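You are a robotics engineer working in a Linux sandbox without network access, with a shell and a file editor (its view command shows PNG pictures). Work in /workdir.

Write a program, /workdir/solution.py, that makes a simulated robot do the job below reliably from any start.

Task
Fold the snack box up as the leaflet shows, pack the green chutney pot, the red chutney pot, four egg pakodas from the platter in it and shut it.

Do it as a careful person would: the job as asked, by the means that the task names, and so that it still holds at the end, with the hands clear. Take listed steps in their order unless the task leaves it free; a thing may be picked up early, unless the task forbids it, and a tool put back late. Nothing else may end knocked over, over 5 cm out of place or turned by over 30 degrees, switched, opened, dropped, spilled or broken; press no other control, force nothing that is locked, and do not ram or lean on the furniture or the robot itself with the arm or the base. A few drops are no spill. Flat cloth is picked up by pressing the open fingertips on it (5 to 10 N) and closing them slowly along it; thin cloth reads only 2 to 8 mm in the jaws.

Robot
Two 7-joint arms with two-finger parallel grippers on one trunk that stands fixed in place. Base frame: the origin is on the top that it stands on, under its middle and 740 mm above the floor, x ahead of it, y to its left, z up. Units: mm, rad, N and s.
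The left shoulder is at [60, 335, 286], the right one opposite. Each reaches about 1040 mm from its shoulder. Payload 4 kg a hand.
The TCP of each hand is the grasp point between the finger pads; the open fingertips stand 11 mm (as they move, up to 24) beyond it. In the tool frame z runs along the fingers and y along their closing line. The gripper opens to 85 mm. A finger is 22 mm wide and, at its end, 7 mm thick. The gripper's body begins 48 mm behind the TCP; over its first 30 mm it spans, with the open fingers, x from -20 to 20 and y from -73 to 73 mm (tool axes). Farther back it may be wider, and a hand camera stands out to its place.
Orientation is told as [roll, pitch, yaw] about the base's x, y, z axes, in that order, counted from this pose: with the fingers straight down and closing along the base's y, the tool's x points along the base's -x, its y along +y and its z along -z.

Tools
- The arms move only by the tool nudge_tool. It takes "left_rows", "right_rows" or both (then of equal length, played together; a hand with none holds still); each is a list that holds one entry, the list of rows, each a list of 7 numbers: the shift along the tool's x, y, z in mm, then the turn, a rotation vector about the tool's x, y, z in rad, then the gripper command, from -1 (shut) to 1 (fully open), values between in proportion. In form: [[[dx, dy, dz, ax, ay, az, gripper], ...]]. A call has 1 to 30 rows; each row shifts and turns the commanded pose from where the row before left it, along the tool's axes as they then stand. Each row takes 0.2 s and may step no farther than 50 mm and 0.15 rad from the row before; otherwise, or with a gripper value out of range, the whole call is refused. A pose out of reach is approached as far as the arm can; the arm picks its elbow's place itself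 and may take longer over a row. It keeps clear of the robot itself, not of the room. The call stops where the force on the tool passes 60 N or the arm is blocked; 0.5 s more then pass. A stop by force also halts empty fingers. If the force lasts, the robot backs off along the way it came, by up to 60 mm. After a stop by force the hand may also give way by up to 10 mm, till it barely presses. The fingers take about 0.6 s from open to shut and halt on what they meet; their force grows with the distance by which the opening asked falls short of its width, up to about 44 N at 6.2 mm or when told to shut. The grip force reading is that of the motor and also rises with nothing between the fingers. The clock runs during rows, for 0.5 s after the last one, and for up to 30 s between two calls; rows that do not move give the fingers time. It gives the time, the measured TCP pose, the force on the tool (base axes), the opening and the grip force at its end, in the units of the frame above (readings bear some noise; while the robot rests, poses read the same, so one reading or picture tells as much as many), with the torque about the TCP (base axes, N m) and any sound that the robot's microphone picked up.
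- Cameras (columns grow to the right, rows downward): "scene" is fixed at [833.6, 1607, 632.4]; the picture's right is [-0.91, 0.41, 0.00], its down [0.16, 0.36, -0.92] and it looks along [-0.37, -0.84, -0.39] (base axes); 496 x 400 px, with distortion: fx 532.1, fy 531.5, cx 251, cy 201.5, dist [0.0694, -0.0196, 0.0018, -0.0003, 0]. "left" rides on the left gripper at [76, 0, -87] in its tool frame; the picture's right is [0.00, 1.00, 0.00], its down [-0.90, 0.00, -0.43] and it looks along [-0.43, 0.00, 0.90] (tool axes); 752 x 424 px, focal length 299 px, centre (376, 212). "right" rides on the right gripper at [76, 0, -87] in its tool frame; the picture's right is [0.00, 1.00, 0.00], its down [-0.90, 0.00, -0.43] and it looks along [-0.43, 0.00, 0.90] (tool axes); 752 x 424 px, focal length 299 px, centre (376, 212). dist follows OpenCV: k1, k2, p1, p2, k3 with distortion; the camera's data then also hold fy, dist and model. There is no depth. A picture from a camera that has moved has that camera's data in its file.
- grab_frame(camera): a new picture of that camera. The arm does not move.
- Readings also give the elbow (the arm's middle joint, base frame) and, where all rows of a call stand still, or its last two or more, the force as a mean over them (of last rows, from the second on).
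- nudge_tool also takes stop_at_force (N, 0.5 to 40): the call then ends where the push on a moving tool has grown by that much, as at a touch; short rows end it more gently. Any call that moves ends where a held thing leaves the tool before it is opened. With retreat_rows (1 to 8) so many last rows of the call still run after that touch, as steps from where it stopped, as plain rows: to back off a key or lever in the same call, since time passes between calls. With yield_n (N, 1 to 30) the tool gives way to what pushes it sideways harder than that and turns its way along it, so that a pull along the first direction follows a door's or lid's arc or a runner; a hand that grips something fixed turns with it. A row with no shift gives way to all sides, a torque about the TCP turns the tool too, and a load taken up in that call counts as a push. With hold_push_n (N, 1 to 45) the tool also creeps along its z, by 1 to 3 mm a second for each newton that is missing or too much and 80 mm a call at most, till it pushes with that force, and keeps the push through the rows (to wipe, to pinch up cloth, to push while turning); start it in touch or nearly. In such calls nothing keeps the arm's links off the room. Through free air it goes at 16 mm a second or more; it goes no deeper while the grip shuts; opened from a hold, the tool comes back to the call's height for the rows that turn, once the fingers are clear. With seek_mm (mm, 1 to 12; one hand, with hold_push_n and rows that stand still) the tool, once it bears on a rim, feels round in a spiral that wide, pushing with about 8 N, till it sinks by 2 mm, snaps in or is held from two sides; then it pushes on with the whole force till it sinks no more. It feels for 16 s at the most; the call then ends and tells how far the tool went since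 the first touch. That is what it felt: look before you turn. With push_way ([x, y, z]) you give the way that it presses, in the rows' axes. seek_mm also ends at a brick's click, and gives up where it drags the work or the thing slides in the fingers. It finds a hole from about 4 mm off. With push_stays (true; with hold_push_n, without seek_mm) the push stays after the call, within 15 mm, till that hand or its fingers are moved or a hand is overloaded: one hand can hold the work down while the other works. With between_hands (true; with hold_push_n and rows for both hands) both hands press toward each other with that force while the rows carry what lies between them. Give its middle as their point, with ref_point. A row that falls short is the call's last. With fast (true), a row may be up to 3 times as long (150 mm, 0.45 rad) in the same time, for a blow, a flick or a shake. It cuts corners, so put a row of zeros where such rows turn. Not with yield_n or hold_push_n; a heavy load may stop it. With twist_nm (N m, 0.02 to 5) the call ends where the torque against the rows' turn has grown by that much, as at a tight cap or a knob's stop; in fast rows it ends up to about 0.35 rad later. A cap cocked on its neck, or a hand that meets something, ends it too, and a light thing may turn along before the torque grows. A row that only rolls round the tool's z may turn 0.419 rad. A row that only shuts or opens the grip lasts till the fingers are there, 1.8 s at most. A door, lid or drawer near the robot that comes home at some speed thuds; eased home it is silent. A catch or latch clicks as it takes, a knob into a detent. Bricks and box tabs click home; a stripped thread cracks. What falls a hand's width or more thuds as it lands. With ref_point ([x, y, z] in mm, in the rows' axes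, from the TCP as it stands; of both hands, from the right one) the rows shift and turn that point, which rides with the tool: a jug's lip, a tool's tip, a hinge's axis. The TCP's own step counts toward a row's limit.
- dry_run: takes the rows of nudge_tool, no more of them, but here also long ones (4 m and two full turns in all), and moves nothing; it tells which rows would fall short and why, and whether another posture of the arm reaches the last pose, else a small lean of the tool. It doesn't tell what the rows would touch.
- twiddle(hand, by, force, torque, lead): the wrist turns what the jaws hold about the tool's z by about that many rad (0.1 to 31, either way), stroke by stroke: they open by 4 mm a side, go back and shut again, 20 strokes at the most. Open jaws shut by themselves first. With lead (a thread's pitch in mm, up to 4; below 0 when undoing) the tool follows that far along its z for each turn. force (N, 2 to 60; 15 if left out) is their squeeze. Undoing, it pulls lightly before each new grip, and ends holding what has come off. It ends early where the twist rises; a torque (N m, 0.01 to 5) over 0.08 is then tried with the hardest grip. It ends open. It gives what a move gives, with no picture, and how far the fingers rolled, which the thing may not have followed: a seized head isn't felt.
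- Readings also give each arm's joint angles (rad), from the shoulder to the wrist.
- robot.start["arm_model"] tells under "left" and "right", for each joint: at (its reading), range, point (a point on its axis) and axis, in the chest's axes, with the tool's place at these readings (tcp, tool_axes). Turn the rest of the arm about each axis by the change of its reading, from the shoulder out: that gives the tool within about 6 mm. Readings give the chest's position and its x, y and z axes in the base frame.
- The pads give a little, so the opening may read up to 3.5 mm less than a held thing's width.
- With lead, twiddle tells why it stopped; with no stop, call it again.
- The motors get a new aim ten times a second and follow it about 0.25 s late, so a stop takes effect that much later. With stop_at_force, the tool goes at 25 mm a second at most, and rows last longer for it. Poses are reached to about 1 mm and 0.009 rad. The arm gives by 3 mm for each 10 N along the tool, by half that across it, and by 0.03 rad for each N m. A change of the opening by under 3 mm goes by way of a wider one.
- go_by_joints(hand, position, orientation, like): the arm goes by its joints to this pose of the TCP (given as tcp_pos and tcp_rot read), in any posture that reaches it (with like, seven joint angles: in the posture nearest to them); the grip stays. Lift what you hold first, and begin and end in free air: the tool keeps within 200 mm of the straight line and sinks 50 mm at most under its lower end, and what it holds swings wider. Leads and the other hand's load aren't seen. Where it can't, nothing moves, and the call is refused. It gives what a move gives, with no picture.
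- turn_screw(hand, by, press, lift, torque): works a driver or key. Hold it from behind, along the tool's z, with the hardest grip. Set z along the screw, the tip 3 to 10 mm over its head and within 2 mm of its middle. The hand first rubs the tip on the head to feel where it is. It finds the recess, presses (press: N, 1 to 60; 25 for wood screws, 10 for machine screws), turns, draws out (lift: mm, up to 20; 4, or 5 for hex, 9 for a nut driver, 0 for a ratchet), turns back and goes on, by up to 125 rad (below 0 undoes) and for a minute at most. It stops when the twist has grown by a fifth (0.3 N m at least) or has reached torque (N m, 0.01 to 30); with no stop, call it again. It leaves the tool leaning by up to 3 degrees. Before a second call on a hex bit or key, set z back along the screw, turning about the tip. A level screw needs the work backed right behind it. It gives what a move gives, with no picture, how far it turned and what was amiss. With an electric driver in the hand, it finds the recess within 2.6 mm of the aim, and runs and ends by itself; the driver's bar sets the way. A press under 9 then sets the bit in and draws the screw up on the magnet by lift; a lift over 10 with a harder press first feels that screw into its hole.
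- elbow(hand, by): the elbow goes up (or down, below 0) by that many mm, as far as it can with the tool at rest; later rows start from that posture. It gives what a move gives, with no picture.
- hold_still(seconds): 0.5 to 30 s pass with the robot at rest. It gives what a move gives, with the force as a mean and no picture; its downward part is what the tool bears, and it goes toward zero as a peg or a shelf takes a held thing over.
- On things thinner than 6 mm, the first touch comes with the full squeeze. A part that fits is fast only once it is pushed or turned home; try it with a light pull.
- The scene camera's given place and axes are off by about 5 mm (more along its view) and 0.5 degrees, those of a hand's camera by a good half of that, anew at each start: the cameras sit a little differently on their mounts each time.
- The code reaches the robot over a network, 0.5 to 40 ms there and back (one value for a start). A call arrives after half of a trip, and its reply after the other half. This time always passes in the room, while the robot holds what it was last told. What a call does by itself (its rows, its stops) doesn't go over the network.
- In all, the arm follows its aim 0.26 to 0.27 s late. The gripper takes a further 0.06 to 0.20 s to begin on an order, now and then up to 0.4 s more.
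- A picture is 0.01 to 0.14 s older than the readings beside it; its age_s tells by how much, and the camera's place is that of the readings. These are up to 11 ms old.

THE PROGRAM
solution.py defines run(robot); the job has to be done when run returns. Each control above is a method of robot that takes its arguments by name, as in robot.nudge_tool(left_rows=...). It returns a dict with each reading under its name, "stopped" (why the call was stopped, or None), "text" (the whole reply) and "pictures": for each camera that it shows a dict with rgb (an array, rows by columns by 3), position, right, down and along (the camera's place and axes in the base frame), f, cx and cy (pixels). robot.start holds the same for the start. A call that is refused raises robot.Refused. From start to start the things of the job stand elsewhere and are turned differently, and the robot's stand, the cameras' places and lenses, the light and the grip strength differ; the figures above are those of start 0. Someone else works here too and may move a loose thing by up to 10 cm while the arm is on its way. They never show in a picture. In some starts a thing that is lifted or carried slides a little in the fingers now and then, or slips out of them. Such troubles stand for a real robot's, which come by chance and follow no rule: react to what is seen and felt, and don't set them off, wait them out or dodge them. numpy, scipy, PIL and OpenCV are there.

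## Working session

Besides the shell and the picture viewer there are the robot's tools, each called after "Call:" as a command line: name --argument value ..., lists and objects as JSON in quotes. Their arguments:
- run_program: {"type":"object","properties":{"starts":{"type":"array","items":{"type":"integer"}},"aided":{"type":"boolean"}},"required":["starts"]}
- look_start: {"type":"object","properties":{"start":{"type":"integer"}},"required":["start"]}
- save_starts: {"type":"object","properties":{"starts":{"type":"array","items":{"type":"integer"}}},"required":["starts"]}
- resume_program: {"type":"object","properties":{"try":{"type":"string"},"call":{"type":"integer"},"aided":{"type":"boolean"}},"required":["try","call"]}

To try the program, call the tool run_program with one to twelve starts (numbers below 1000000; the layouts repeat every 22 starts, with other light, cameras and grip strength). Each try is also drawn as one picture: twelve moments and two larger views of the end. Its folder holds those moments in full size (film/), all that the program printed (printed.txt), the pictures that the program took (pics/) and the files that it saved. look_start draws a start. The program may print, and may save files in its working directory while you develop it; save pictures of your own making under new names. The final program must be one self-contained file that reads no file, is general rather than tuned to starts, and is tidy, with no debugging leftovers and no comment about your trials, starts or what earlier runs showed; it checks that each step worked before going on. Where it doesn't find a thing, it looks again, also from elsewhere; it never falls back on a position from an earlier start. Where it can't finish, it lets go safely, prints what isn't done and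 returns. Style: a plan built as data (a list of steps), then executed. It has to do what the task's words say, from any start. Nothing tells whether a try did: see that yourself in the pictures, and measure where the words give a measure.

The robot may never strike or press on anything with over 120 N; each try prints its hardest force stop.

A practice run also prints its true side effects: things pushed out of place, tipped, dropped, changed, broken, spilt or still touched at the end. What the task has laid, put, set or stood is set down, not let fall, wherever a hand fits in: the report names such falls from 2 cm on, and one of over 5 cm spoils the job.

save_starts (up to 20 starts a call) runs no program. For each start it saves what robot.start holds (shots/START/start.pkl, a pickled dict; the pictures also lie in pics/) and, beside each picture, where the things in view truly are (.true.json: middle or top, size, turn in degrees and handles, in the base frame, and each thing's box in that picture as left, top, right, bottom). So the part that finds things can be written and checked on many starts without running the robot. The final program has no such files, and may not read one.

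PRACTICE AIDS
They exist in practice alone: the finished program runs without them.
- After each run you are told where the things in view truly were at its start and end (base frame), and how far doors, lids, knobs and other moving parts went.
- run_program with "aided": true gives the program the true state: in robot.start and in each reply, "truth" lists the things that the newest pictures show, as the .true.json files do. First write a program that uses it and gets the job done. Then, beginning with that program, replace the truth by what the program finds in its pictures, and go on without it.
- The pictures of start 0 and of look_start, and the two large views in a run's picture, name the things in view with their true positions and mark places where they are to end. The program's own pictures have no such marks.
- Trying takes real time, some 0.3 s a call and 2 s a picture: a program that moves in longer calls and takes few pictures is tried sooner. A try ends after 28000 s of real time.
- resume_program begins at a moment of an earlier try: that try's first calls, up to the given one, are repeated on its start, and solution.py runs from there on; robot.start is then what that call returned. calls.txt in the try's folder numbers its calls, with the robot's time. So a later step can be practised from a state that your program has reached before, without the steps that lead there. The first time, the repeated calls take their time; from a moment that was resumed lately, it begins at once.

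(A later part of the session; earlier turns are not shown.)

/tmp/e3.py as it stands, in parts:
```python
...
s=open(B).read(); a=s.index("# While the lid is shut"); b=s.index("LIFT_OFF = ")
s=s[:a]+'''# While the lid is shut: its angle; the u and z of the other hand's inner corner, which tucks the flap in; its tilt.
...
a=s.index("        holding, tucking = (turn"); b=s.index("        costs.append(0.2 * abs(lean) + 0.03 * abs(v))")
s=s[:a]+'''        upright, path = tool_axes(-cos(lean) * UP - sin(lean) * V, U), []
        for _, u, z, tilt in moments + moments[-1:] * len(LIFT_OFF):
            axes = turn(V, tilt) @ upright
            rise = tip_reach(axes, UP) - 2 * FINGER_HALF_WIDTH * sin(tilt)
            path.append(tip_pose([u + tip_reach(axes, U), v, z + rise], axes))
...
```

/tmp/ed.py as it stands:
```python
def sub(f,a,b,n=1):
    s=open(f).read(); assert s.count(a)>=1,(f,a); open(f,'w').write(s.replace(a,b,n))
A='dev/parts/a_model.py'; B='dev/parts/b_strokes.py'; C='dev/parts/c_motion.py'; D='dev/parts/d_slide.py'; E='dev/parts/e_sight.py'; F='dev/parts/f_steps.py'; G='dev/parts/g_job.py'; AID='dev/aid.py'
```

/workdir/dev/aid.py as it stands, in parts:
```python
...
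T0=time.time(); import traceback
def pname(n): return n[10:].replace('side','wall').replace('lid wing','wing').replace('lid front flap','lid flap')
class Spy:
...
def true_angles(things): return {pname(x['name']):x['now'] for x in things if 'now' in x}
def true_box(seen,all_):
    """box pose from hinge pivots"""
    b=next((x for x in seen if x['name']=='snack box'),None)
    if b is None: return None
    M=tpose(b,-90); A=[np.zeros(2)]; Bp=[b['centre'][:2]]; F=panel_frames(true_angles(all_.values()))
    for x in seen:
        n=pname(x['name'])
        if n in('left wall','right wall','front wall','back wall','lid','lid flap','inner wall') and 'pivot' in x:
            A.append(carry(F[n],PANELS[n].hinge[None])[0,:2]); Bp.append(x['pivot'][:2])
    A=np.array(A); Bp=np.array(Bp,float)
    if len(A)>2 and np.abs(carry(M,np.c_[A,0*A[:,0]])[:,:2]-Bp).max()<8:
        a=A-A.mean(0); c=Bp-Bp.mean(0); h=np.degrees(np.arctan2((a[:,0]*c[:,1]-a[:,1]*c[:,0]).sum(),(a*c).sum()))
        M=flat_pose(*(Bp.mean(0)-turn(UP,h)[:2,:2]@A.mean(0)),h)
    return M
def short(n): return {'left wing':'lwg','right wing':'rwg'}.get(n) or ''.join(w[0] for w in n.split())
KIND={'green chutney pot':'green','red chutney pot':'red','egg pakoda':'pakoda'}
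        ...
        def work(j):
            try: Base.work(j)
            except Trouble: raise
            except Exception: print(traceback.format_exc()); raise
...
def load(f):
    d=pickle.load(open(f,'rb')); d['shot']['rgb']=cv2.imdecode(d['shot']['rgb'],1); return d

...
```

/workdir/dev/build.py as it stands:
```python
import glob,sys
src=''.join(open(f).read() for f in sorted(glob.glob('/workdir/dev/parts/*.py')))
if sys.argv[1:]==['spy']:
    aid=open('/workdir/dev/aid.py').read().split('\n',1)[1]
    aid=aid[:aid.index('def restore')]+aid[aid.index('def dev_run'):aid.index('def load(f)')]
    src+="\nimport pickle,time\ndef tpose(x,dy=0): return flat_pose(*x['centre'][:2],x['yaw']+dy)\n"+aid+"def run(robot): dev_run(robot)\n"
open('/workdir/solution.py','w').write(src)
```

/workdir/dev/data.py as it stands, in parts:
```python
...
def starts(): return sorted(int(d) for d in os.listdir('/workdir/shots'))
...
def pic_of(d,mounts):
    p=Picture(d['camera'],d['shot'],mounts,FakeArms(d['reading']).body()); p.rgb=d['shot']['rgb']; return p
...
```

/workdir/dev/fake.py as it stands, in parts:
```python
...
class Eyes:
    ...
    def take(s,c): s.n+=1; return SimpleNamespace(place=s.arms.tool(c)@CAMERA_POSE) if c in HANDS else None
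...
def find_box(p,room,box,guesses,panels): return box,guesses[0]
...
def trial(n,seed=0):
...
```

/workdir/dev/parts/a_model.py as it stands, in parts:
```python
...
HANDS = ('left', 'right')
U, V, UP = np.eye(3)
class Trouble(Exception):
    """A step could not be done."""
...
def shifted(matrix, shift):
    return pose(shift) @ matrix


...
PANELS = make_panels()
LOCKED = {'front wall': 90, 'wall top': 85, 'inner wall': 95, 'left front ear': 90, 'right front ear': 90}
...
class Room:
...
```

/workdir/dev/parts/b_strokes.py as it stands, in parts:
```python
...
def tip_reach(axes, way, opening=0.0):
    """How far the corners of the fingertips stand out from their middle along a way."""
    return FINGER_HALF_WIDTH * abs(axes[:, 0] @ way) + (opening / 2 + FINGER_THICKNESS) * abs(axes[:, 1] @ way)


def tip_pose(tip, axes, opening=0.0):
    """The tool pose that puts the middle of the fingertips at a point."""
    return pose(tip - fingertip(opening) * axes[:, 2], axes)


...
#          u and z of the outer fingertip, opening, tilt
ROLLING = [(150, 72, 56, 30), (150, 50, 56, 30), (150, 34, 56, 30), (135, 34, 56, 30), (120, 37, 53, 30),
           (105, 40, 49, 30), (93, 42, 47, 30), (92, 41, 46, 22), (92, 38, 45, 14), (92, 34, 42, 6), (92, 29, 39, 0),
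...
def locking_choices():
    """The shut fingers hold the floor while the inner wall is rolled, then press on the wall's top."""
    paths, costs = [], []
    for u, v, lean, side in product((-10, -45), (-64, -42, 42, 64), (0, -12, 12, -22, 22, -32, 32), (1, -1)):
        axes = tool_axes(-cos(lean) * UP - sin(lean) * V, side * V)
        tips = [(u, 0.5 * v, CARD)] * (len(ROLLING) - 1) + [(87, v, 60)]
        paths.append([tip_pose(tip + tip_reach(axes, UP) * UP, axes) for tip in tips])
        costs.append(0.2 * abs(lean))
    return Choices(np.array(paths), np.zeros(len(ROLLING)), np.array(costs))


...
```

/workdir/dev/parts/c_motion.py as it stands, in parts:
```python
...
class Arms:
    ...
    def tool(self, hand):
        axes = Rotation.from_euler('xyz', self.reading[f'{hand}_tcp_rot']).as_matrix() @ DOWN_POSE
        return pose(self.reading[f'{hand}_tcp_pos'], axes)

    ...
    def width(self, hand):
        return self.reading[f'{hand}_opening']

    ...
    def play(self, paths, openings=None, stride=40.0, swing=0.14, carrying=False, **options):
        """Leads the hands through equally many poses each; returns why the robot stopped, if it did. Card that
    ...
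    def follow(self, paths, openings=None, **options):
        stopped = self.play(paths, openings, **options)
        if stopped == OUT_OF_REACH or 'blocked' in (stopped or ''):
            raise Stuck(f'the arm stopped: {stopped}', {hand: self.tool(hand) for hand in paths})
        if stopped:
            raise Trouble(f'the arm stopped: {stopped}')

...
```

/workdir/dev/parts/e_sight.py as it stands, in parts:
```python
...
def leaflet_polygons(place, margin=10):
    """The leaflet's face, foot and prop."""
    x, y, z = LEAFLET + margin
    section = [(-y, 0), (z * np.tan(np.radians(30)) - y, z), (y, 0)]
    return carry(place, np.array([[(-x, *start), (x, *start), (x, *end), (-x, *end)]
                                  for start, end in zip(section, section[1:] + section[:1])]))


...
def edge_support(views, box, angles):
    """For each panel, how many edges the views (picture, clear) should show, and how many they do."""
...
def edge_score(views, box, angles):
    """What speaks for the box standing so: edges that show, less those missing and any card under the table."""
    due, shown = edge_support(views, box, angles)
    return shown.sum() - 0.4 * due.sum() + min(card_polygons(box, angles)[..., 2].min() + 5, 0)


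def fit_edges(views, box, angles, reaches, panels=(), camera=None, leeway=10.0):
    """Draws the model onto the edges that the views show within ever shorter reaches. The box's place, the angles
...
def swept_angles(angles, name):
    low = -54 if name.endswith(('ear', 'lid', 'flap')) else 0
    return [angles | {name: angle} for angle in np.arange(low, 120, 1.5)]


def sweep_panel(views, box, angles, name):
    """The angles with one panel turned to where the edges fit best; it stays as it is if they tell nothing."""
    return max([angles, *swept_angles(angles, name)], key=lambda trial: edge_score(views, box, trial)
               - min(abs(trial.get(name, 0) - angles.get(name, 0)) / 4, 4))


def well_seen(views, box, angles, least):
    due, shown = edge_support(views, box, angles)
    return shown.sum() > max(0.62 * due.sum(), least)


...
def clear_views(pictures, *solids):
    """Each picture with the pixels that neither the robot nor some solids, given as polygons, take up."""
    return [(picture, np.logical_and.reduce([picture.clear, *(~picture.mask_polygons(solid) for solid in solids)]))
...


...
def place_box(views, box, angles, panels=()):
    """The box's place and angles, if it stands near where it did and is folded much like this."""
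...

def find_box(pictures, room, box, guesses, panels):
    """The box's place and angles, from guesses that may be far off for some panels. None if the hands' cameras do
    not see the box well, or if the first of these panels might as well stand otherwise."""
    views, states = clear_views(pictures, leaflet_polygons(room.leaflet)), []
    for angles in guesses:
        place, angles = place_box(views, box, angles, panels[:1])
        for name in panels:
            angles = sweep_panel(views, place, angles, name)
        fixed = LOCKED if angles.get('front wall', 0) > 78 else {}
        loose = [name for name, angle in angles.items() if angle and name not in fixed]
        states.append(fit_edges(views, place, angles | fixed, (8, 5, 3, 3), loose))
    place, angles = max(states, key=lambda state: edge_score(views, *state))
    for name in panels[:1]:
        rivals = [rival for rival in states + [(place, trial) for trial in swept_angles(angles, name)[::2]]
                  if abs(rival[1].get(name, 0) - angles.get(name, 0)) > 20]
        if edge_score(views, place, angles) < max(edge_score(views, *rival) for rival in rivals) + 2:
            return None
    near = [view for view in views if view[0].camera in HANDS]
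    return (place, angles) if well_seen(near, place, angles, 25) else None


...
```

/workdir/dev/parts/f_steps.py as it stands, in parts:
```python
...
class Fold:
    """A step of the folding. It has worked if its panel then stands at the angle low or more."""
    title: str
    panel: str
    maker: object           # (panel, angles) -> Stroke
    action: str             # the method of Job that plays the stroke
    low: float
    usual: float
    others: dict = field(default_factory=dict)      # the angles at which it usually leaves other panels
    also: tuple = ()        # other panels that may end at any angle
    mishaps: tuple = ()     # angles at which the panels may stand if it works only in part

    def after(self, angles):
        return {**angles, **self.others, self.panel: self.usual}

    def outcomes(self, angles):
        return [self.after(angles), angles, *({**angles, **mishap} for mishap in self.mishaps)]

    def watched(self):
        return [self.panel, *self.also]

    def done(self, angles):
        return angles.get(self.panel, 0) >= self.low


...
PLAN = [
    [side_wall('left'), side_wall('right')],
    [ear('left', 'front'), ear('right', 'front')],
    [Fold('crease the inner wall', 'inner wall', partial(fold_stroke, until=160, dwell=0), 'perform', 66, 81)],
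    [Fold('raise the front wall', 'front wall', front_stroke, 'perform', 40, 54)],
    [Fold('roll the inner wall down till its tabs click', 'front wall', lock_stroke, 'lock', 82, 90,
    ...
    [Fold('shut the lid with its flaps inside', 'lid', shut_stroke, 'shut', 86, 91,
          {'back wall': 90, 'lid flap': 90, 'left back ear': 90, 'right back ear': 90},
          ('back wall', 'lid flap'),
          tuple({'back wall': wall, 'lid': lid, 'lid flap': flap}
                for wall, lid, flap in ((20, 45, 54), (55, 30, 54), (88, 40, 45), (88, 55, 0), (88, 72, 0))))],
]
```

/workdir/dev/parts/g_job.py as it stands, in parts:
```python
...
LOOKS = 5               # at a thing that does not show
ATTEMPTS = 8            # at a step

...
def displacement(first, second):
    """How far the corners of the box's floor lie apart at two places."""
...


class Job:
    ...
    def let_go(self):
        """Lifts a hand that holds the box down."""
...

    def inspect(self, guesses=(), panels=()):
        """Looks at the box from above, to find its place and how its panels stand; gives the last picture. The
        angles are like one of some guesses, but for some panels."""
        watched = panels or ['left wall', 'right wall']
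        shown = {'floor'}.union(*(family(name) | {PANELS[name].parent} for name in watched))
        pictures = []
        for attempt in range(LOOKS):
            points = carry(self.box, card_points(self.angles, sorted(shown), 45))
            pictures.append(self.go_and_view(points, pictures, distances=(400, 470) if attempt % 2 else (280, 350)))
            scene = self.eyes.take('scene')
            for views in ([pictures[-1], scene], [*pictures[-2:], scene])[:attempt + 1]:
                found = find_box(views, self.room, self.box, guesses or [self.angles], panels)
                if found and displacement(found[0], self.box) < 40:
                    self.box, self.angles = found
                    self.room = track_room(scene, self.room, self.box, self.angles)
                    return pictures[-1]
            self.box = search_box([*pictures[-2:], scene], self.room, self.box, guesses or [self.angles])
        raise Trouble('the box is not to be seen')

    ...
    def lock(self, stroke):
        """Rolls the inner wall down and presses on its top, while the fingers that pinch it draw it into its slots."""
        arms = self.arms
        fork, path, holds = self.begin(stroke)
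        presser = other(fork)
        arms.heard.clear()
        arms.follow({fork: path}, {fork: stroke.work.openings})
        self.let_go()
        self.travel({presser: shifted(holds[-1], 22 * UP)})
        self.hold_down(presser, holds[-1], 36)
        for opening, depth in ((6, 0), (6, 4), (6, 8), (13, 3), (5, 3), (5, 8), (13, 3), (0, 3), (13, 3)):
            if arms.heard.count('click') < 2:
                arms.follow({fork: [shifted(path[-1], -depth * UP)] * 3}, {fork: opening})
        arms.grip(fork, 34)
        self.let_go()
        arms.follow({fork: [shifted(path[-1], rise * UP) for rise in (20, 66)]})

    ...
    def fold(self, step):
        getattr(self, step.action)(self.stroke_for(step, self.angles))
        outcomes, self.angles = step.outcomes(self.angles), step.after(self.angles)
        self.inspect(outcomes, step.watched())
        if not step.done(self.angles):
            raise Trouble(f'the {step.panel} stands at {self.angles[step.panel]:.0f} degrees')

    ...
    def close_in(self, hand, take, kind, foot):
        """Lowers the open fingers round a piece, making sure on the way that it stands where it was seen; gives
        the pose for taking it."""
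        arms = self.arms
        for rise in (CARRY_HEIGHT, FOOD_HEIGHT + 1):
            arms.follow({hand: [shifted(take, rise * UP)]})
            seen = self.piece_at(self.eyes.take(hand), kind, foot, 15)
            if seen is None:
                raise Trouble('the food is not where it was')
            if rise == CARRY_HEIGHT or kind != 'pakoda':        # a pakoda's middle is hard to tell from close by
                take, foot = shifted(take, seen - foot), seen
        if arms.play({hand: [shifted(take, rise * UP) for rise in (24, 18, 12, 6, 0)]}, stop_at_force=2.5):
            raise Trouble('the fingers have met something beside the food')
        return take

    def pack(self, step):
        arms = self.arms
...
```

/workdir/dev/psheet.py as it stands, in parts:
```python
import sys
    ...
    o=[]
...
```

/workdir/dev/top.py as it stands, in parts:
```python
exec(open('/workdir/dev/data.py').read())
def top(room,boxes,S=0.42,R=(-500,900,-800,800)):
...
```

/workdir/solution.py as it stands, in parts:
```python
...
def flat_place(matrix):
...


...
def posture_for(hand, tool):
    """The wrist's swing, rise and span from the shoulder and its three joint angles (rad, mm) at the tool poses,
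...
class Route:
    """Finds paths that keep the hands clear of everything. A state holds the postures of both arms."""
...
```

```bash
cd /workdir; cat > /tmp/h3.py <<'EOF'
exec(open('/workdir/dev/data.py').read())
SH={'back wall':90,'lid':91,'lid flap':90,'left back ear':90,'right back ear':90,'left wall':90,'right wall':90,'left wing':90,'right wing':90}
step=PLAN[-1][0]
part=int(sys.argv[1]); k=0
for run in sorted(os.listdir('runs')):
  if run[:3] not in ('076','081'): continue
  fs=sorted(glob.glob(f'runs/{run}/p*.pkl'))
  for f,g in zip(fs,fs[1:]):
    d=pickle.load(open(f,'rb'))
    if 'inspect' not in d['tag'] or d['camera']=='scene' or len(d['packed'])<6 or 'scene' not in g: continue
    d=load(f); e=load(g); a=true_angles({**e['all'],**d['all']}.values()); a.update(true_angles(d['truth']+e['truth']))
    if a.get('lid',0)<10: continue
    room=Room(*d['room']); views=clear_views([pic_of(d,d['mounts']),pic_of(e,d['mounts'])],leaflet_polygons(room.leaflet))
    an=d['angles']|SH; pl,_=place_box(views,d['box'],an); due,sh=edge_support(views[:1],pl,an); s0=edge_score(views,pl,an)
    if s0<20: continue
    k+=1
    if k%2!=part: continue
    st=[]; panels=step.watched()
    for angles in step.outcomes(d['angles']|{'back wall':33,'lid':-2,'lid flap':54}):
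        place, angles = place_box(views, d['box'], angles, panels[:1])
        for name in panels: angles = sweep_panel(views, place, angles, name)
        loose = [name for name, angle in angles.items() if angle and name not in LOCKED]
        st.append(fit_edges(views, place, angles | LOCKED, (8, 5, 3, 3), loose))
    st.sort(key=lambda s:-edge_score(views,*s))
    print(run,f[-13:-4],f"lid{a.get('lid'):.0f} shut{s0:.0f}({sh.sum()/due.sum():.2f})",*[f"{edge_score(views,*s):.0f}[l{s[1]['lid']:.0f} b{s[1]['back wall']:.0f} f{s[1]['lid flap']:.0f} d{displacement(s[0],d['box']):.0f}]" for s in st[:3]],flush=True)
EOF
export OMP_NUM_THREADS=1; timeout 500 python /tmp/h3.py 0 > /tmp/o0 & timeout 500 python /tmp/h3.py 1 > /tmp/o1; wait; cat /tmp/o0 /tmp/o1 | sort -k3,3
```

```text
076_start25 658_right lid48 shut22(0.64) 64[l45 b53 f54 d2] 54[l65 b36 f53 d1] 42[l-4 b82 f90 d1]
081_start42 p719_left lid48 shut24(0.59) 59[l44 b52 f53 d2] 56[l57 b40 f47 d3] 45[l-9 b90 f90 d2]
076_start25 647_right lid49 shut24(0.66) 63[l46 b54 f49 d2] 45[l67 b34 f55 d1] 43[l81 b20 f54 d3]
076_start25 550_right lid51 shut35(0.71) 75[l60 b43 f40 d28] 67[l46 b55 f48 d28] 53[l7 b88 f45 d27]
076_start15 p641_left lid54 shut23(0.63) 66[l45 b50 f50 d6] 66[l59 b38 f39 d6] 65[l43 b51 f50 d6]
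076_start6 p603_left lid54 shut26(0.58) 64[l50 b53 f13 d22] 47[l62 b33 f53 d22] 44[l84 b11 f56 d22]
076_start6 p608_left lid54 shut20(0.53) 46[l47 b51 f44 d1] 40[l22 b78 f0 d4] 38[l66 b33 f47 d7]
076_start15 p627_left lid56 shut31(0.74) 47[l47 b58 f48 d25] 42[l87 b20 f55 d26] 40[l73 b33 f55 d26]
076_start27 631_right lid56 shut23(0.61) 65[l58 b50 f1 d2] 47[l43 b52 f52 d2] 38[l71 b21 f49 d3]
076_start27 p612_left lid56 shut27(0.61) 61[l64 b50 f-21 d6] 56[l66 b50 f-31 d6] 33[l40 b57 f49 d1]
081_start48 625_right lid91 shut35(0.72) 46[l94 b90 f90 d6] 44[l91 b90 f54 d6] 29[l26 b90 f1 d7]
081_start28 p651_left lid92 shut38(0.73) 42[l95 b91 f90 d3] 39[l98 b82 f45 d7] 31[l8 b55 f54 d8]
081_start28 p657_left lid92 shut31(0.66) 43[l93 b90 f90 d5] 43[l96 b90 f45 d5] 42[l78 b110 f59 d1]
081_start41 p621_left lid92 shut35(0.66) 45[l92 b91 f90 d1] 44[l86 b91 f63 d2] 44[l94 b85 f0 d6]
081_start41 p630_left lid92 shut46(0.74) 54[l92 b90 f69 d1] 53[l91 b90 f72 d1] 53[l90 b90 f90 d1]
081_start43 p658_left lid92 shut27(0.67) 41[l92 b90 f54 d6] 41[l91 b89 f90 d6] 34[l20 b89 f0 d6]
081_start49 p566_left lid92 shut38(0.71) 38[l91 b91 f90 d1] 22[l2 b82 f51 d9] 21[l118 b58 f54 d9]
081_start52 p564_left lid92 shut37(0.69) 47[l92 b90 f90 d2] 46[l96 b90 f44 d3] 46[l96 b90 f45 d3]
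081_start35 p633_left lid93 shut41(0.72) 53[l95 b90 f46 d3] 51[l93 b90 f90 d3] 30[l15 b33 f52 d7]
076_start10 p645_left lid94 shut34(0.68) 47[l97 b89 f45 d10] 44[l93 b89 f90 d10] 44[l99 b89 f54 d10]
076_start12 p547_left lid94 shut44(0.73) 52[l94 b88 f45 d3] 51[l92 b88 f53 d4] 45[l89 b89 f90 d4]
076_start15 p693_left lid94 shut33(0.72) 37[l90 b89 f90 d9] 28[l23 b89 f32 d11] 26[l32 b89 f0 d10]
076_start25 693_right lid94 shut28(0.66) 46[l96 b87 f68 d7] 46[l94 b88 f90 d8] 42[l91 b88 f75 d8]
081_start36 p653_left lid94 shut34(0.75) 33[l22 b89 f0 d5] 31[l86 b89 f90 d5] 26[l23 b89 f45 d4]
081_start36 p659_left lid94 shut39(0.75) 57[l68 b115 f63 d8] 54[l86 b96 f51 d7] 46[l97 b88 f45 d2]
081_start38 p596_left lid94 shut36(0.75) 42[l98 b89 f45 d3] 38[l90 b90 f90 d3] 34[l23 b89 f0 d3]
081_start42 p755_left lid94 shut35(0.69) 37[l91 b88 f90 d5] 26[l17 b88 f0 d4] 25[l17 b88 f0 d4]
```

```bash
cd /workdir; dev/lg 081_start42 660 697 150 | sed 's/ de[0-9]*//g; s/ w0 g[0-9]*//g' | grep -v "elbo"; echo; dev/lg 081_start36 590 616 150 | sed 's/ de[0-9]*//g; s/ w0 g[0-9]*//g'; echo; dev/lg 081_start49 540 565 150 | sed 's/ de[0-9]*//g; s/ w0 g[0-9]*//g'; sed -n 190,255p dev/parts/b_strokes.py
```

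```text
#660 t1052 n4 | L -160,194,161 F1,-0,0 | R 118,22,213 F-1,0,-0 
#662 t1055 n4 | L -237,186,162 F1,1,1 | R 136,87,208 F-1,0,-1 
#664 t1058 n4 | L -332,60,136 F0,1,0 | R 100,-6,103 F0,0,-0 
#666 t1060 n1 | L -346,25,131 F-0,-0,0 | R 95,-32,78 F-1,-0,-1 
#670 t1062 n3 | R 94,-29,55 F1,-2,5 
#671 t1063 n6 | R 94,-29,55 F0,-3,20 
#672 t1069 n27 | L -2,25,126 F-1,-0,1 | R 94,-29,55 F2,-3,22 
#673 t1070 n1 | R 98,-29,60 F-0,-1,0 
#674 t1072 n8 | L 16,24,102 F-0,-0,0 | R 128,-30,70 F-0,-1,-1 
#675 t1073 n1 | L 16,24,102 F0,-1,0 | R 124,-30,69 F0,-0,-0 
#676 t1074 n1 | L 16,24,102 F-0,0,1 | R 121,-30,70 F0,-1,0 
#677 t1074 n1 | L 16,24,102 F-0,0,1 | R 117,-30,69 F-1,-0,0 
#678 t1075 n1 | L 16,24,103 F-1,-1,1 | R 114,-29,69 F1,-0,0 
#679 t1076 n1 | L 15,24,103 F-3,1,2 | R 111,-29,67 F3,-0,0 
#680 t1077 n1 | L 14,24,103 F-3,1,2 | R 108,-30,65 F3,-1,-0 
#681 t1077 n1 | L 14,25,104 F-5,2,4 | R 105,-30,64 F5,-2,-0 
#682 t1078 n1 | L 13,25,105 F-6,2,5 | R 101,-31,63 F5,-2,-0 
#683 t1079 n1 | L 13,26,106 F-5,1,4 | R 97,-31,62 F4,-2,-0 
#684 t1080 n1 | L 13,26,107 F-5,0,5 | R 94,-31,60 F6,-2,-0 
#685 t1080 n1 | L 12,26,108 F-5,1,5 | R 91,-32,61 F5,-1,-0 
#686 t1081 n1 | L 12,26,109 F-4,0,4 | R 87,-31,61 F4,-1,-0 
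#687 t1084 n12 | L 25,25,75 F0,1,1 | R 146,-29,76 F0,0,-1 
#688 t1086 n1 | L 26,24,66 F-0,-0,0 stopped in row 1 (left hand): the force on the tool changed by as much as was asked
#689 t1087 n2 | L 10,26,112 F1,1,0 
#690 t1088 n1 | L 11,26,127 F0,-0,0 
#691 t1088 n1 | R 146,-30,91 F-1,-0,-0 
#692 t1090 n5 | L -91,49,217 F0,-0,0 
#694 t1093 n3 | L -159,47,283 F-0,0,0 

#592 t980 n3 | R 93,-29,55 F-0,0,3 
#593 t982 n6 | R 94,-29,54 F2,-2,20 
#594 t988 n27 | L -1,0,127 F-1,-1,0 | R 94,-28,54 F2,-1,20 
#595 t988 n1 | R 101,-29,55 F1,0,-0 
#596 t991 n9 | L 14,-1,104 F1,1,1 | R 126,-29,72 F-0,0,0 
#597 t992 n1 | L 14,-1,104 F-0,0,0 | R 123,-30,72 F1,0,1 
#598 t992 n1 | L 14,-1,104 F-0,-0,1 | R 119,-29,72 F-1,-0,0 
#599 t994 n1 | L 14,-1,104 F0,0,-0 | R 116,-29,71 F-0,-1,0 
#600 t995 n1 | L 14,-1,104 F-1,-1,1 | R 113,-29,70 F-0,0,-0 
#601 t995 n1 | L 14,-1,104 F-1,-0,1 | R 109,-30,69 F1,1,-0 
#602 t996 n1 | L 13,-1,105 F-2,0,3 | R 105,-30,67 F2,-1,0 
#603 t997 n1 | L 12,-1,106 F-3,-1,4 | R 103,-30,66 F3,1,0 
#604 t998 n1 | L 12,-1,106 F-3,-1,3 | R 102,-30,65 F4,-1,-0 
#605 t999 n1 | L 12,-1,106 F-2,-1,3 | R 102,-30,65 F3,1,1  right hand OOR: row 1 (row 1: joint 4 at its end (1 is at the should
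#606 t1000 n1 | L 12,-1,106 F-3,0,3 | R 99,-31,64 F3,1,0 
#607 t1001 n1 | L 12,-1,107 F-3,-1,3 | R 99,-31,64 F4,1,0  right hand OOR: row 1 (row 1: joint 4 at its end (1 is at the shoul
#608 t1002 n1 | L 12,-1,106 F-4,-2,4 | R 97,-32,64 F4,-1,1 
#609 t1005 n12 | L 18,-2,86 F-7,-5,28 | R 154,-32,77 F-0,0,0 
#610 t1006 n1 | L 11,-2,109 F-1,-0,-0 
#611 t1006 n1 | L 11,-1,126 F0,0,0 
#612 t1007 n1 | R 155,-32,91 F-1,-0,1 
#613 t1009 n5 | L -80,32,220 F-0,1,0 
#614 t1010 elbo0 | L -80,31,220 F1,0,0  left hand OOR: row 1
#615 t1011 n3 | L -139,50,292 F-1,0,-1 
#616 t1013 elbo0 | L -140,50,292 F-0,-0,0  left hand OOR: row 1

#540 t907 n3 | R 93,-1,56 F0,-1,4 
#541 t909 n6 | R 93,-0,55 F0,-2,20 
#542 t915 n27 | L -0,1,126 F-2,0,-0 | R 94,-0,54 F2,-1,21 
#543 t916 n1 | R 100,-0,57 F-0,-0,-0 
#544 t918 n9 | L 15,-0,104 F-0,0,1 | R 128,-0,71 F-0,-0,-0 
#545 t919 n1 | L 15,-0,104 F0,-0,0 | R 124,0,71 F-1,-1,-0 
#546 t920 n1 | L 15,-0,104 F-1,-1,1 | R 120,-0,71 F0,-1,2 
#547 t920 n1 | L 15,-0,104 F-0,-0,1 | R 117,-0,69 F-1,-1,-1 
#548 t921 n1 | L 15,-0,104 F1,-0,1 | R 113,1,69 F-1,-0,1 
#549 t922 n1 | L 14,-0,104 F-0,-1,1 | R 110,0,69 F1,-0,0 
#550 t923 n1 | L 13,0,105 F-3,-1,2 | R 107,0,67 F2,-2,-0 
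#551 t923 n1 | L 12,0,105 F-3,0,4 | R 104,0,66 F3,-1,-1 
#552 t924 n1 | L 12,0,106 F-3,-1,5 | R 101,1,64 F4,-0,-0 
#553 t925 n1 | L 11,1,107 F-4,-1,5 | R 98,1,63 F4,-1,-0 
#554 t926 n1 | L 12,1,107 F-3,1,3 | R 93,0,64 F3,-1,-1 
#555 t926 n1 | L 12,1,107 F-3,1,2 | R 90,0,63 F2,1,-0 
#556 t927 n1 | L 12,1,107 F-2,1,2 | R 86,0,63 F3,0,0 
#557 t931 n12 | L 23,0,76 F-0,0,1 | R 144,1,75 F-0,0,-1 
#558 t932 n1 | L 25,-0,61 F-1,-0,0 
#559 t933 n1 | L 25,0,56 F-0,-0,3 
#560 t941 hold0 | L 25,-0,56 F0,0,1 | R 144,1,75 F0,0,-0 
#561 t942 n3 | L 25,-0,106 F1,0,0 
#562 t945 n5 | L 8,25,144 F-0,1,-0 | R 205,9,158 F0,0,1 
#563 t946 elbo0 | L 8,26,145 F-0,-0,-1  left hand OOR: row 1
#564 t947 n4 | L -11,51,185 F1,-1,0 | R 275,39,237 F-0,-0,0 
#565 t949 elbo0 | L -11,51,184 F-0,0,-0  left hand OOR: row 1

# While the lid is shut: its angle; the u and z of the other hand's inner corner, which tucks the flap in; its tilt.
LEAVING = [(56, 100, 74, 26), (56, 140, 74, 26)]
TUCKING = [(69, 140, 74, 12), (69, 116, 74, 12), (64, 74, 67, 12), (72, 70, 68, 22), (78, 70, 68, 22), (81, 73, 68, 22),
           (81, 92, 69, 22), (82, 135, 80, 22), (90, 135, 80, 22), (93, 135, 80, 22)]
LIFT_OFF = (8, 20, 50)


def lid_point(wall, lid, along, v=0.0):
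    """A point on the lid's outer face at a distance from its hinge, and the way into the face."""
    frame = panel_frames({'back wall': wall, 'lid': lid})['lid']
    return carry(frame, np.array([[-145 - along, v, 0]]))[0], frame[:3, 2]


def shutting_choices(moments, leading, bent):
    """The shut fingers come under the lid's edge from behind and lead it up. They bear on it near its hinge while
    the wings go in, which keeps the back wall upright, and press it home. The more the lid's own crease is bent
    already, the nearer they bear."""
    #        back wall, lid, distance from the lid's hinge
    stages = [(72 - bent, 8 + bent, 148), (80 - bent, 10 + bent, 135 - 1.5 * bent),
              (86 - bent / 2, 14 + bent, 112 - 1.8 * bent), (89, 19 + 0.8 * bent, 92 - 1.4 * bent),
              *((89, lid, 60 + lid - 1.6 * bent) for lid in np.linspace(24 + 0.7 * bent, 56, 9))] if leading else []
    stages += [(89, lid, min(60 + lid - (1.6 * bent if lid < 60 else 0), 118)) for lid, *_ in moments]
    paths, costs = [], []
    for v, tilt, lean, side in product((0, -25, 25), (15, 25), (0, -12, 12, -24, 24), (1, -1)):
        axes = turn(-V, tilt) @ tool_axes(-cos(lean) * UP - sin(lean) * V, side * U)
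        down, ahead = turn(-V, tilt) @ -UP, turn(-V, tilt) @ U
        tips = [lid_point(slope - bent, bent + slope / 9, 173.6, v)[0] - FINGER_HALF_WIDTH * ahead
                + (28 - slope / 10 - tip_reach(axes, down)) * down
                for slope in np.linspace(16 + bent / 2, 82 - tilt, 10)]
        tips = [tips[0] + [-36, 0, 90], tips[0] + [-18, 0, 0]] + tips if leading else []
        for stage in stages:
            point, inward = lid_point(*stage, v)
            tips.append(point - tip_reach(axes, inward) * inward)
        tips += [tips[-1] + rise * UP for rise in LIFT_OFF]
        paths.append([tip_pose(tip, axes) for tip in tips])
        costs.append(0.15 * abs(lean) + 0.03 * abs(v) + 0.1 * tilt)
    return Choices(np.array(paths), np.zeros(len(paths[0])), np.array(costs))


def tucking_choices(moments, count):
    """The shut fingers hold the box by the front wall's top, then push the edge of the lid's flap in over it."""
    paths, costs = [], []
    for v, lean in product((0, -30, 30), (0, -12, 12, -24, 24)):
        upright, path = tool_axes(-cos(lean) * UP - sin(lean) * V, U), []
        for _, u, z, tilt in moments + moments[-1:] * len(LIFT_OFF):
            axes = turn(V, tilt) @ upright
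            rise = tip_reach(axes, UP) - 2 * FINGER_HALF_WIDTH * sin(tilt)
            path.append(tip_pose([u + tip_reach(axes, U), v, z + rise], axes))
        paths.append([tip_pose([94, v, 55 + 7 * abs(sin(lean))], turn(V, 26) @ upright)] * (count - len(path)) + path)
        costs.append(0.2 * abs(lean) + 0.03 * abs(v))
    return Choices(np.array(paths), np.zeros(count), np.array(costs))


def packing_choices(slots):
    """The fingers set food down at each of some points, closing across the box."""
    paths, costs = [], []
    for lean, side in product((0, -12, 12, -24, 24), (1, -1)):
        axes = turn(V, lean) @ tool_axes(-UP, side * U)
        paths.append([pose(slot + 13 * UP - (13.5 - 9 * abs(sin(lean))) * axes[:, 2], axes) for slot in slots])
        costs.append(0.4 * abs(lean))
    return Choices(np.array(paths), np.full(len(slots), 56.0), np.array(costs))


def slot_grips():
    """Ways to pinch the bridge between the floor's two slots, with a corner of each fingertip dipped into a slot."""
```

```bash
cd /workdir; cat > /tmp/w.py <<'EOF'
exec(open('/tmp/ed.py').read())
sub(B,"ROLLING = [(150, 72, 56, 30), (150, 50, 56, 30), (150, 34, 56, 30),","ROLLING = [(166, 72, 56, 30), (166, 48, 56, 30), (151, 34, 56, 30),")
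sub(B,"[(87, v, 60)]","[(85, v, 60)]")
sub(B,"""        paths.append([tip_pose(tip + tip_reach(axes, UP) * UP, axes) for tip in tips])
        costs.append(0.2 * abs(lean))""","""        paths.append([tip_pose(tip + tip_reach(axes, UP) * UP, axes) for tip in tips])
        costs.append(0.2 * abs(lean) + 0.1 * abs(v))""")
sub(G,"""        arms.follow({fork: path}, {fork: stroke.work.openings})
        self.let_go()
""","""        arms.follow({fork: path}, {fork: stroke.work.openings})
        if arms.width(fork) > 40:
            raise Trouble('the fingers have caught the inner wall by its edge')
        self.let_go()
""")
sub(G,"""        if arms.play({hand: [shifted(take, rise * UP) for rise in (24, 18, 12, 6, 0)]}, stop_at_force=2.5):
            raise Trouble('the fingers have met something beside the food')
""","""        if arms.play({hand: [shifted(take, rise * UP) for rise in (24, 18, 12, 6, 0)]}, stop_at_force=2.5):
            if arms.tool(hand)[2, 3] > take[2, 3] + 6:
                raise Trouble('the fingers have met something beside the food')
            arms.follow({hand: [shifted(arms.tool(hand), 2 * UP)]})     # they have touched the platter
""")
sub(G,"ATTEMPTS = 8            # at a step","ATTEMPTS = 12           # at a step")
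sub(E,"""def sweep_panel(views, box, angles, name):
    \"\"\"The angles with one panel turned to where the edges fit best; it stays as it is if they tell nothing.\"\"\"
    return max([angles, *swept_angles(angles, name)], key=lambda trial: edge_score(views, box, trial)
               - min(abs(trial.get(name, 0) - angles.get(name, 0)) / 4, 4))
""","""def sweep_panel(views, box, angles, name, span):
    \"\"\"The angles with one panel turned, within a span, to where the edges fit best; it stays as it is if they tell
    nothing.\"\"\"
    trials = [(abs(trial[name] - angles.get(name, 0)), trial) for trial in swept_angles(angles, name)]
    return max([(0, angles)] + [trial for trial in trials if trial[0] < span],
               key=lambda trial: edge_score(views, box, trial[1]) - min(trial[0] / 4, 4))[1]
""")
sub(E,"""def find_box(pictures, room, box, guesses, panels):
    \"\"\"The box's place and angles, from guesses that may be far off for some panels. None if the hands' cameras do
    not see the box well, or if the first of these panels might as well stand otherwise.\"\"\"
    views, states = clear_views(pictures, leaflet_polygons(room.leaflet)), []
""","""def find_box(pictures, room, box, guesses, panels, felt=0):
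    \"\"\"The box's place and angles, from guesses that may be far off for some panels. None if the hands' cameras do
    not see the box well, or if the first of these panels might as well stand otherwise. felt is what the hands' feel
    has added to the score of the first guess, as it stands.\"\"\"
    views, states = clear_views(pictures, leaflet_polygons(room.leaflet)), []
    near = [view for view in views if view[0].camera in HANDS]
""")
sub(E,"angles = sweep_panel(views, place, angles, name)","angles = sweep_panel(views, place, angles, name, 180 if name == panels[0] else 45)")
sub(E,"""    place, angles = max(states, key=lambda state: edge_score(views, *state))
    for name in panels[:1]:
""","""    place, angles = max(states, key=lambda state: edge_score(views, *state))
    if felt:
        first = place_box(views, box, guesses[0])
        if edge_score(views, *first) + felt > edge_score(views, place, angles) and well_seen(near, *first, 25):
            return first
    for name in panels[:1]:
""")
sub(E,"""    near = [view for view in views if view[0].camera in HANDS]
    return (place, angles) if well""","""    return (place, angles) if well""")
sub(G,"def inspect(self, guesses=(), panels=()):","def inspect(self, guesses=(), panels=(), felt=0):")
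sub(G,"guesses or [self.angles], panels)","guesses or [self.angles], panels, felt)")
sub(G,"self.inspect(outcomes, step.watched())\n        if not","self.inspect(outcomes, step.watched(), step.felt)\n        if not")
sub(F,"""works only in part
""","""works only in part
    felt: float = 0         # how much a stroke that has felt right speaks for it, as counted in edges that show
""")
sub(F,"""(88, 55, 0), (88, 72, 0))))],""","""(88, 55, 0), (88, 72, 0))),
          felt=20)],""")
EOF
python /tmp/w.py; cat > /tmp/h3.py <<'EOF'
exec(open('/workdir/dev/data.py').read())
step=PLAN[-1][0]
for run,n in (('081_start28',651),('081_start36',653),('081_start41',621),('081_start35',633),('081_start43',658),('081_start42',719),('081_start36',617),('076_start27',612)):
    d=load(glob.glob(f'runs/{run}/p{n}_*')[0]); e=load(glob.glob(f'runs/{run}/p{n+1}_*')[0]); room=Room(*d['room'])
    r=find_box([pic_of(d,d['mounts']),pic_of(e,d['mounts'])],room,d['box'],step.outcomes(d['angles']|{'back wall':33,'lid':-2,'lid flap':54}),step.watched(),20)
    print(run,n,r and (round(r[1]['lid']),round(r[1]['back wall']),round(displacement(r[0],d['box']))),flush=True)
EOF
export OMP_NUM_THREADS=1; (timeout 200 python dev/fake.py 5 > /tmp/o0 2>&1 &) ; timeout 300 python /tmp/h3.py; sleep 20; cat /tmp/o0 | cut -c1-300; awk 'length>120 {print FILENAME": "FNR}' dev/parts/*.py; cat dev/fake.py
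```

```text
081_start28 651 (95, 91, 3)
081_start36 653 None
081_start41 621 (92, 91, 1)
081_start35 633 (95, 90, 3)
081_start43 658 (91, 89, 6)
081_start42 719 (44, 52, 2)
081_start36 617 (42, 50, 5)
076_start27 612 None
Traceback (most recent call last):
  File "/workdir/dev/fake.py", line 58, in <module>
    for a in sys.argv[1:]: trial(*map(int,a.split(':')))
                           ~~~~~^^^^^^^^^^^^^^^^^^^^^^^^
  File "/workdir/dev/fake.py", line 54, in trial
    try: j.work(); res='ok'
         ~~~~~~^^
  File "/tmp/built_1000.py", line 2477, in work
    step = self.next_step()
  File "/tmp/built_1000.py", line 2442, in next_step
    self.move_box()
    ~~~~~~~~~~~~~^^
  File "/tmp/built_1000.py", line 2203, in move_box
    self.inspect()
    ~~~~~~~~~~~~^^
  File "/tmp/built_1000.py", line 2090, in inspect
    found = find_box(views, self.room, self.box, guesses or [self.angles], panels, felt)
TypeError: find_box() takes 5 positional arguments but 6 were given
"""kinematic stand-in: planning only"""
exec(open('/workdir/dev/lib.py').read())
from types import SimpleNamespace
class Fake:
    Refused=KeyError
    def __init__(s,n):
        s.start=pickle.load(open(f'/workdir/shots/{n%22}/start.pkl','rb')); s.r={k:v for k,v in s.start.items() if k!='pictures'}; s.r['stopped']=None; s.t=0; s.calls=0
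        s.T={h:pose(s.r[h+'_tcp_pos'],Rotation.from_euler('xyz',s.r[h+'_tcp_rot']).as_matrix()@DOWN_POSE) for h in HANDS}
    def reply(s):
        for h in HANDS: s.r[h+'_tcp_pos']=s.T[h][:3,3].copy(); s.r[h+'_tcp_rot']=Rotation.from_matrix(s.T[h][:3,:3]@DOWN_POSE).as_euler('xyz')
        for h in HANDS: s.r[h+'_elbow']=arm_spheres(h,posture_for(h,s.T[h])[0])[2]
        s.r['text']=''; s.calls+=1; s.r['heard']='click'; return dict(s.r)
    def nudge_tool(s,**k):
        for h in HANDS:
            if h+'_rows' in k:
                rows=k[h+'_rows'][0]
                for r in rows: s.T[h]=s.T[h]@pose(r[:3],Rotation.from_rotvec(r[3:6]).as_matrix())
                w=(r[6]+1)*42.5; s.r[h+'_opening']=58 if abs(w-53)<1e-3 else max(w,3) ; s.r[h+'_finger_force']=20 if w<43 else 0; s.r[h+'_ft_force']=[0,0,k.get('hold_push_n',0)]
        s.t+=0.2*len(rows)+0.5; return s.reply()
    def hold_still(s,seconds): s.t+=seconds; return s.reply()
    def go_by_joints(s,hand,position,orientation,like): s.T[hand]=pose(position,Rotation.from_euler('xyz',orientation).as_matrix()@DOWN_POSE); return s.reply()
Job.tuck=lambda j,p,b,s,e:j.arms.follow({other(p):[e]})
W=SimpleNamespace(); Arms.bear_on=lambda s,h,w,f:0*w
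class Eyes:
    def __init__(s,robot,arms): s.arms=arms; s.n=0; W.left=[('green',(-39,78)),('red',(39,78))]+[('pakoda',p) for p in product((-39,39),(-82,-6))]
    first=dict.fromkeys(('scene',*HANDS))
    def take(s,c): s.n+=1; return SimpleNamespace(place=s.arms.tool(c)@CAMERA_POSE) if c in HANDS else None
def survey(p): return W.world[0],replace(W.world[1],doubt=30)
def find_room(*a): return W.world[1]
def calibrate(p,room,box,l): return box
def track_room(p,room,box,angles): return room
def find_box(p,room,box,guesses,panels): return box,guesses[0]
def search_box(p,room,box,angles): return box
def track_box(p,room,box,angles): return box
def find_food(p,room,box,middle,span,plainly):
    if plainly: return sorted([(k,carry(room.platter,np.array([[*p,12.]]))[0]) for k,p in W.left],key=lambda x:np.linalg.norm(x[1]-middle))
    W.k=getattr(W,'k',0)+(middle[2]>10)
    if middle[2]>10 and W.k%2==0: W.left.remove(min(W.left,key=lambda x:np.linalg.norm(carry(room.platter,np.array([[*x[1],12.]]))[0]-middle)))
    return [(k,middle) for k in('green','red','pakoda')]
def trial(n,seed=0):
    rb=Fake(n); ELBOW_SWIVEL.update(left=0.,right=0.); j=Job(rb); box,room=world(n); out=[]; t0=time.time()
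    if seed:
        g=np.random.default_rng(seed*100+n)
        for _ in range(200):
            b=shifted(box,g.uniform(40,100)*level(g.uniform(0,360))); pts=card_points({})
            if room.card_room(b,pts,pts[:0])>0 and room.on_table(carry(b,PANELS['floor'].outline))>-30: box=b; break
    if os.environ.get('REAL'):
        d=pickle.load(open(sorted(glob.glob(f'/workdir/runs/074_start{n}/p*scene.pkl'))[-1],'rb')); room=Room(*d['room'])
    W.world=box,room
    do,sl=j.tick_off,j.slide
    def do2(step): do(step); out.append(''.join(w[0] for w in getattr(step,'panel','p').split()))
    def sl2(h,g,p,o): sl(h,g,p,o); out.append(f"[{h[0].upper()}{','.join(str(round(x)) for x in flat_place(j.box))}]")
    j.tick_off,j.slide=do2,sl2
    try: j.work(); res='ok'
    except Trouble as e: res=f'FAIL {e}'
    print(n,res,f'sim {rb.t:.0f}s calls {rb.calls} pics {j.eyes.n} cpu {time.time()-t0:.0f}s',' '.join(out),flush=True)
if __name__=='__main__':
    for a in sys.argv[1:]: trial(*map(int,a.split(':')))
```

```bash
cd /workdir; cat > /tmp/w.py <<'EOF'
exec(open('/tmp/ed.py').read())
sub(F,"""          {'back wall': 90, 'lid flap': 90, 'left back ear': 90, 'right back ear': 90},
          ('back wall', 'lid flap'),""","""          {name: 90 for name in PANELS if PANELS[name].parent} | LOCKED, ('back wall', 'lid flap'),""")
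sub('dev/fake.py',"def find_box(p,room,box,guesses,panels)","def find_box(p,room,box,guesses,panels,felt=0)")
EOF
python /tmp/w.py; sed -n 110,150p dev/parts/a_model.py; export OMP_NUM_THREADS=1; (timeout 200 python dev/fake.py 5 > /tmp/o0 2>&1 &) ; timeout 300 python /tmp/h3.py; sleep 30; cat /tmp/o0 | cut -c1-300
```

```text
@dataclass(frozen=True)
class Panel:
    parent: str
    hinge: np.ndarray       # middle of the crease, on the flat blank
    out: np.ndarray         # the way from the crease across the panel
    width: float
    outline: np.ndarray     # corners at half the card's thickness


def make_panels():
    def panel(parent, hinge, out, outline):
        outline = np.array([[u, v, CARD / 2] for u, v in outline])
        hinge = np.array([*hinge, CARD / 2])
        return Panel(parent, hinge, out, ((outline - hinge) @ out).max(), outline)

    def strip(parent, start, end, half_start, half_end):
        corners = [(start, -half_start), (end, -half_end), (end, half_end), (start, half_start)]
        return panel(parent, (start, 0), np.sign(end - start) * U, corners)

    panels = {'floor': strip('', -91.4, 91.4, 86.5, 86.5),
              'front wall': strip('floor', 91.4, 144.5, 86.5, 86.5),
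              'wall top': strip('front wall', 144.5, 151.3, 83.3, 83.3),
              'inner wall': strip('wall top', 151.3, 201, 83.3, 80.5),
              'back wall': strip('floor', -91.4, -145, 86.5, 86.5),
              'lid': strip('back wall', -145, -317, 81.5, 81.5),
              'lid flap': strip('lid', -317, -362, 77, 65.5)}
    wall = [(-88, 86.5), (88, 86.5), (88, 139.3), (-88, 139.3)]
    ear = [(88, 89), (147.8, 89), (147.8, 127.3), (128, 137.4), (88, 137.4)]
    wing = [(-149, 81.5), (-154, 95), (-165.5, 107.5), (-180.5, 117.5), (-200, 126.8), (-293, 126.8), (-310.3, 81.5)]
    for side, sv in (('left', -1), ('right', 1)):
        panels[f'{side} wall'] = panel('floor', (0, 86.5 * sv), sv * V, [(u, v * sv) for u, v in wall])
        panels[f'{side} wing'] = panel('lid', (-246, 81.5 * sv), sv * V, [(u, v * sv) for u, v in wing])
        for end, su in (('front', 1), ('back', -1)):
            corners = [(u * su, v * sv) for u, v in ear]
            panels[f'{side} {end} ear'] = panel(f'{side} wall', (88 * su, 113 * sv), su * U, corners)
    return panels


PANELS = make_panels()
LOCKED = {'front wall': 90, 'wall top': 85, 'inner wall': 95, 'left front ear': 90, 'right front ear': 90}

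081_start28 651 (91, 90, 2)
081_start36 653 (91, 90, 6)
081_start41 621 (91, 90, 1)
081_start35 633 (91, 90, 4)
081_start43 658 (91, 90, 8)
081_start42 719 (44, 52, 2)
081_start36 617 (42, 50, 5)
076_start27 612 None
5 ok sim 600s calls 314 pics 141 cpu 79s [L227,440,-41] rw lw [L287,360,37] rfe [L227,440,-41] lfe iw fw fw [L267,300,-113] rbe [L287,420,55] lbe [L267,300,-113] lf rw lw bw [L347,500,-89] p p p p p p l
```

```bash
cd /workdir; awk 'length>120 {print FILENAME": "FNR}' dev/parts/*.py; python dev/build.py spy; python -c "exec(open('solution.py').read())" && echo built; rm -rf dev/old/parts_082; cp -r dev/parts dev/old/parts_082; ls runs | tail -2
cat > /tmp/f9.py <<'EOF'
import sys,traceback
exec(open('/workdir/dev/fake.py').read().split("if __name__")[0])
P=Route.plan
def plan(s,starts,goals,rng):
    try: return P(s,starts,goals,rng)
    except NoWay:
        print('NOWAY',[f.name for f in traceback.extract_stack()][-6:-1],flat_place(np.linalg.inv(s.to_box)),{h:(posture_for(h,starts[h])[0],posture_for(h,goals[h])[0] if h in goals else None) for h in HANDS},s.needed,flush=True)
        pickle.dump((vars(s)|{'room':vars(s.room)},starts,goals),open(f'/tmp/noway{int(time.time())}.pkl','wb')); raise
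Route.plan=plan
for a in sys.argv[1:]: trial(*map(int,a.split(':')))
EOF
OMP_NUM_THREADS=1 nohup python /tmp/f9.py 9 1 4 9:1 1:1 4:1 > /tmp/f9.txt 2>&1 &
```

```text
built
081_start49
081_start52
```

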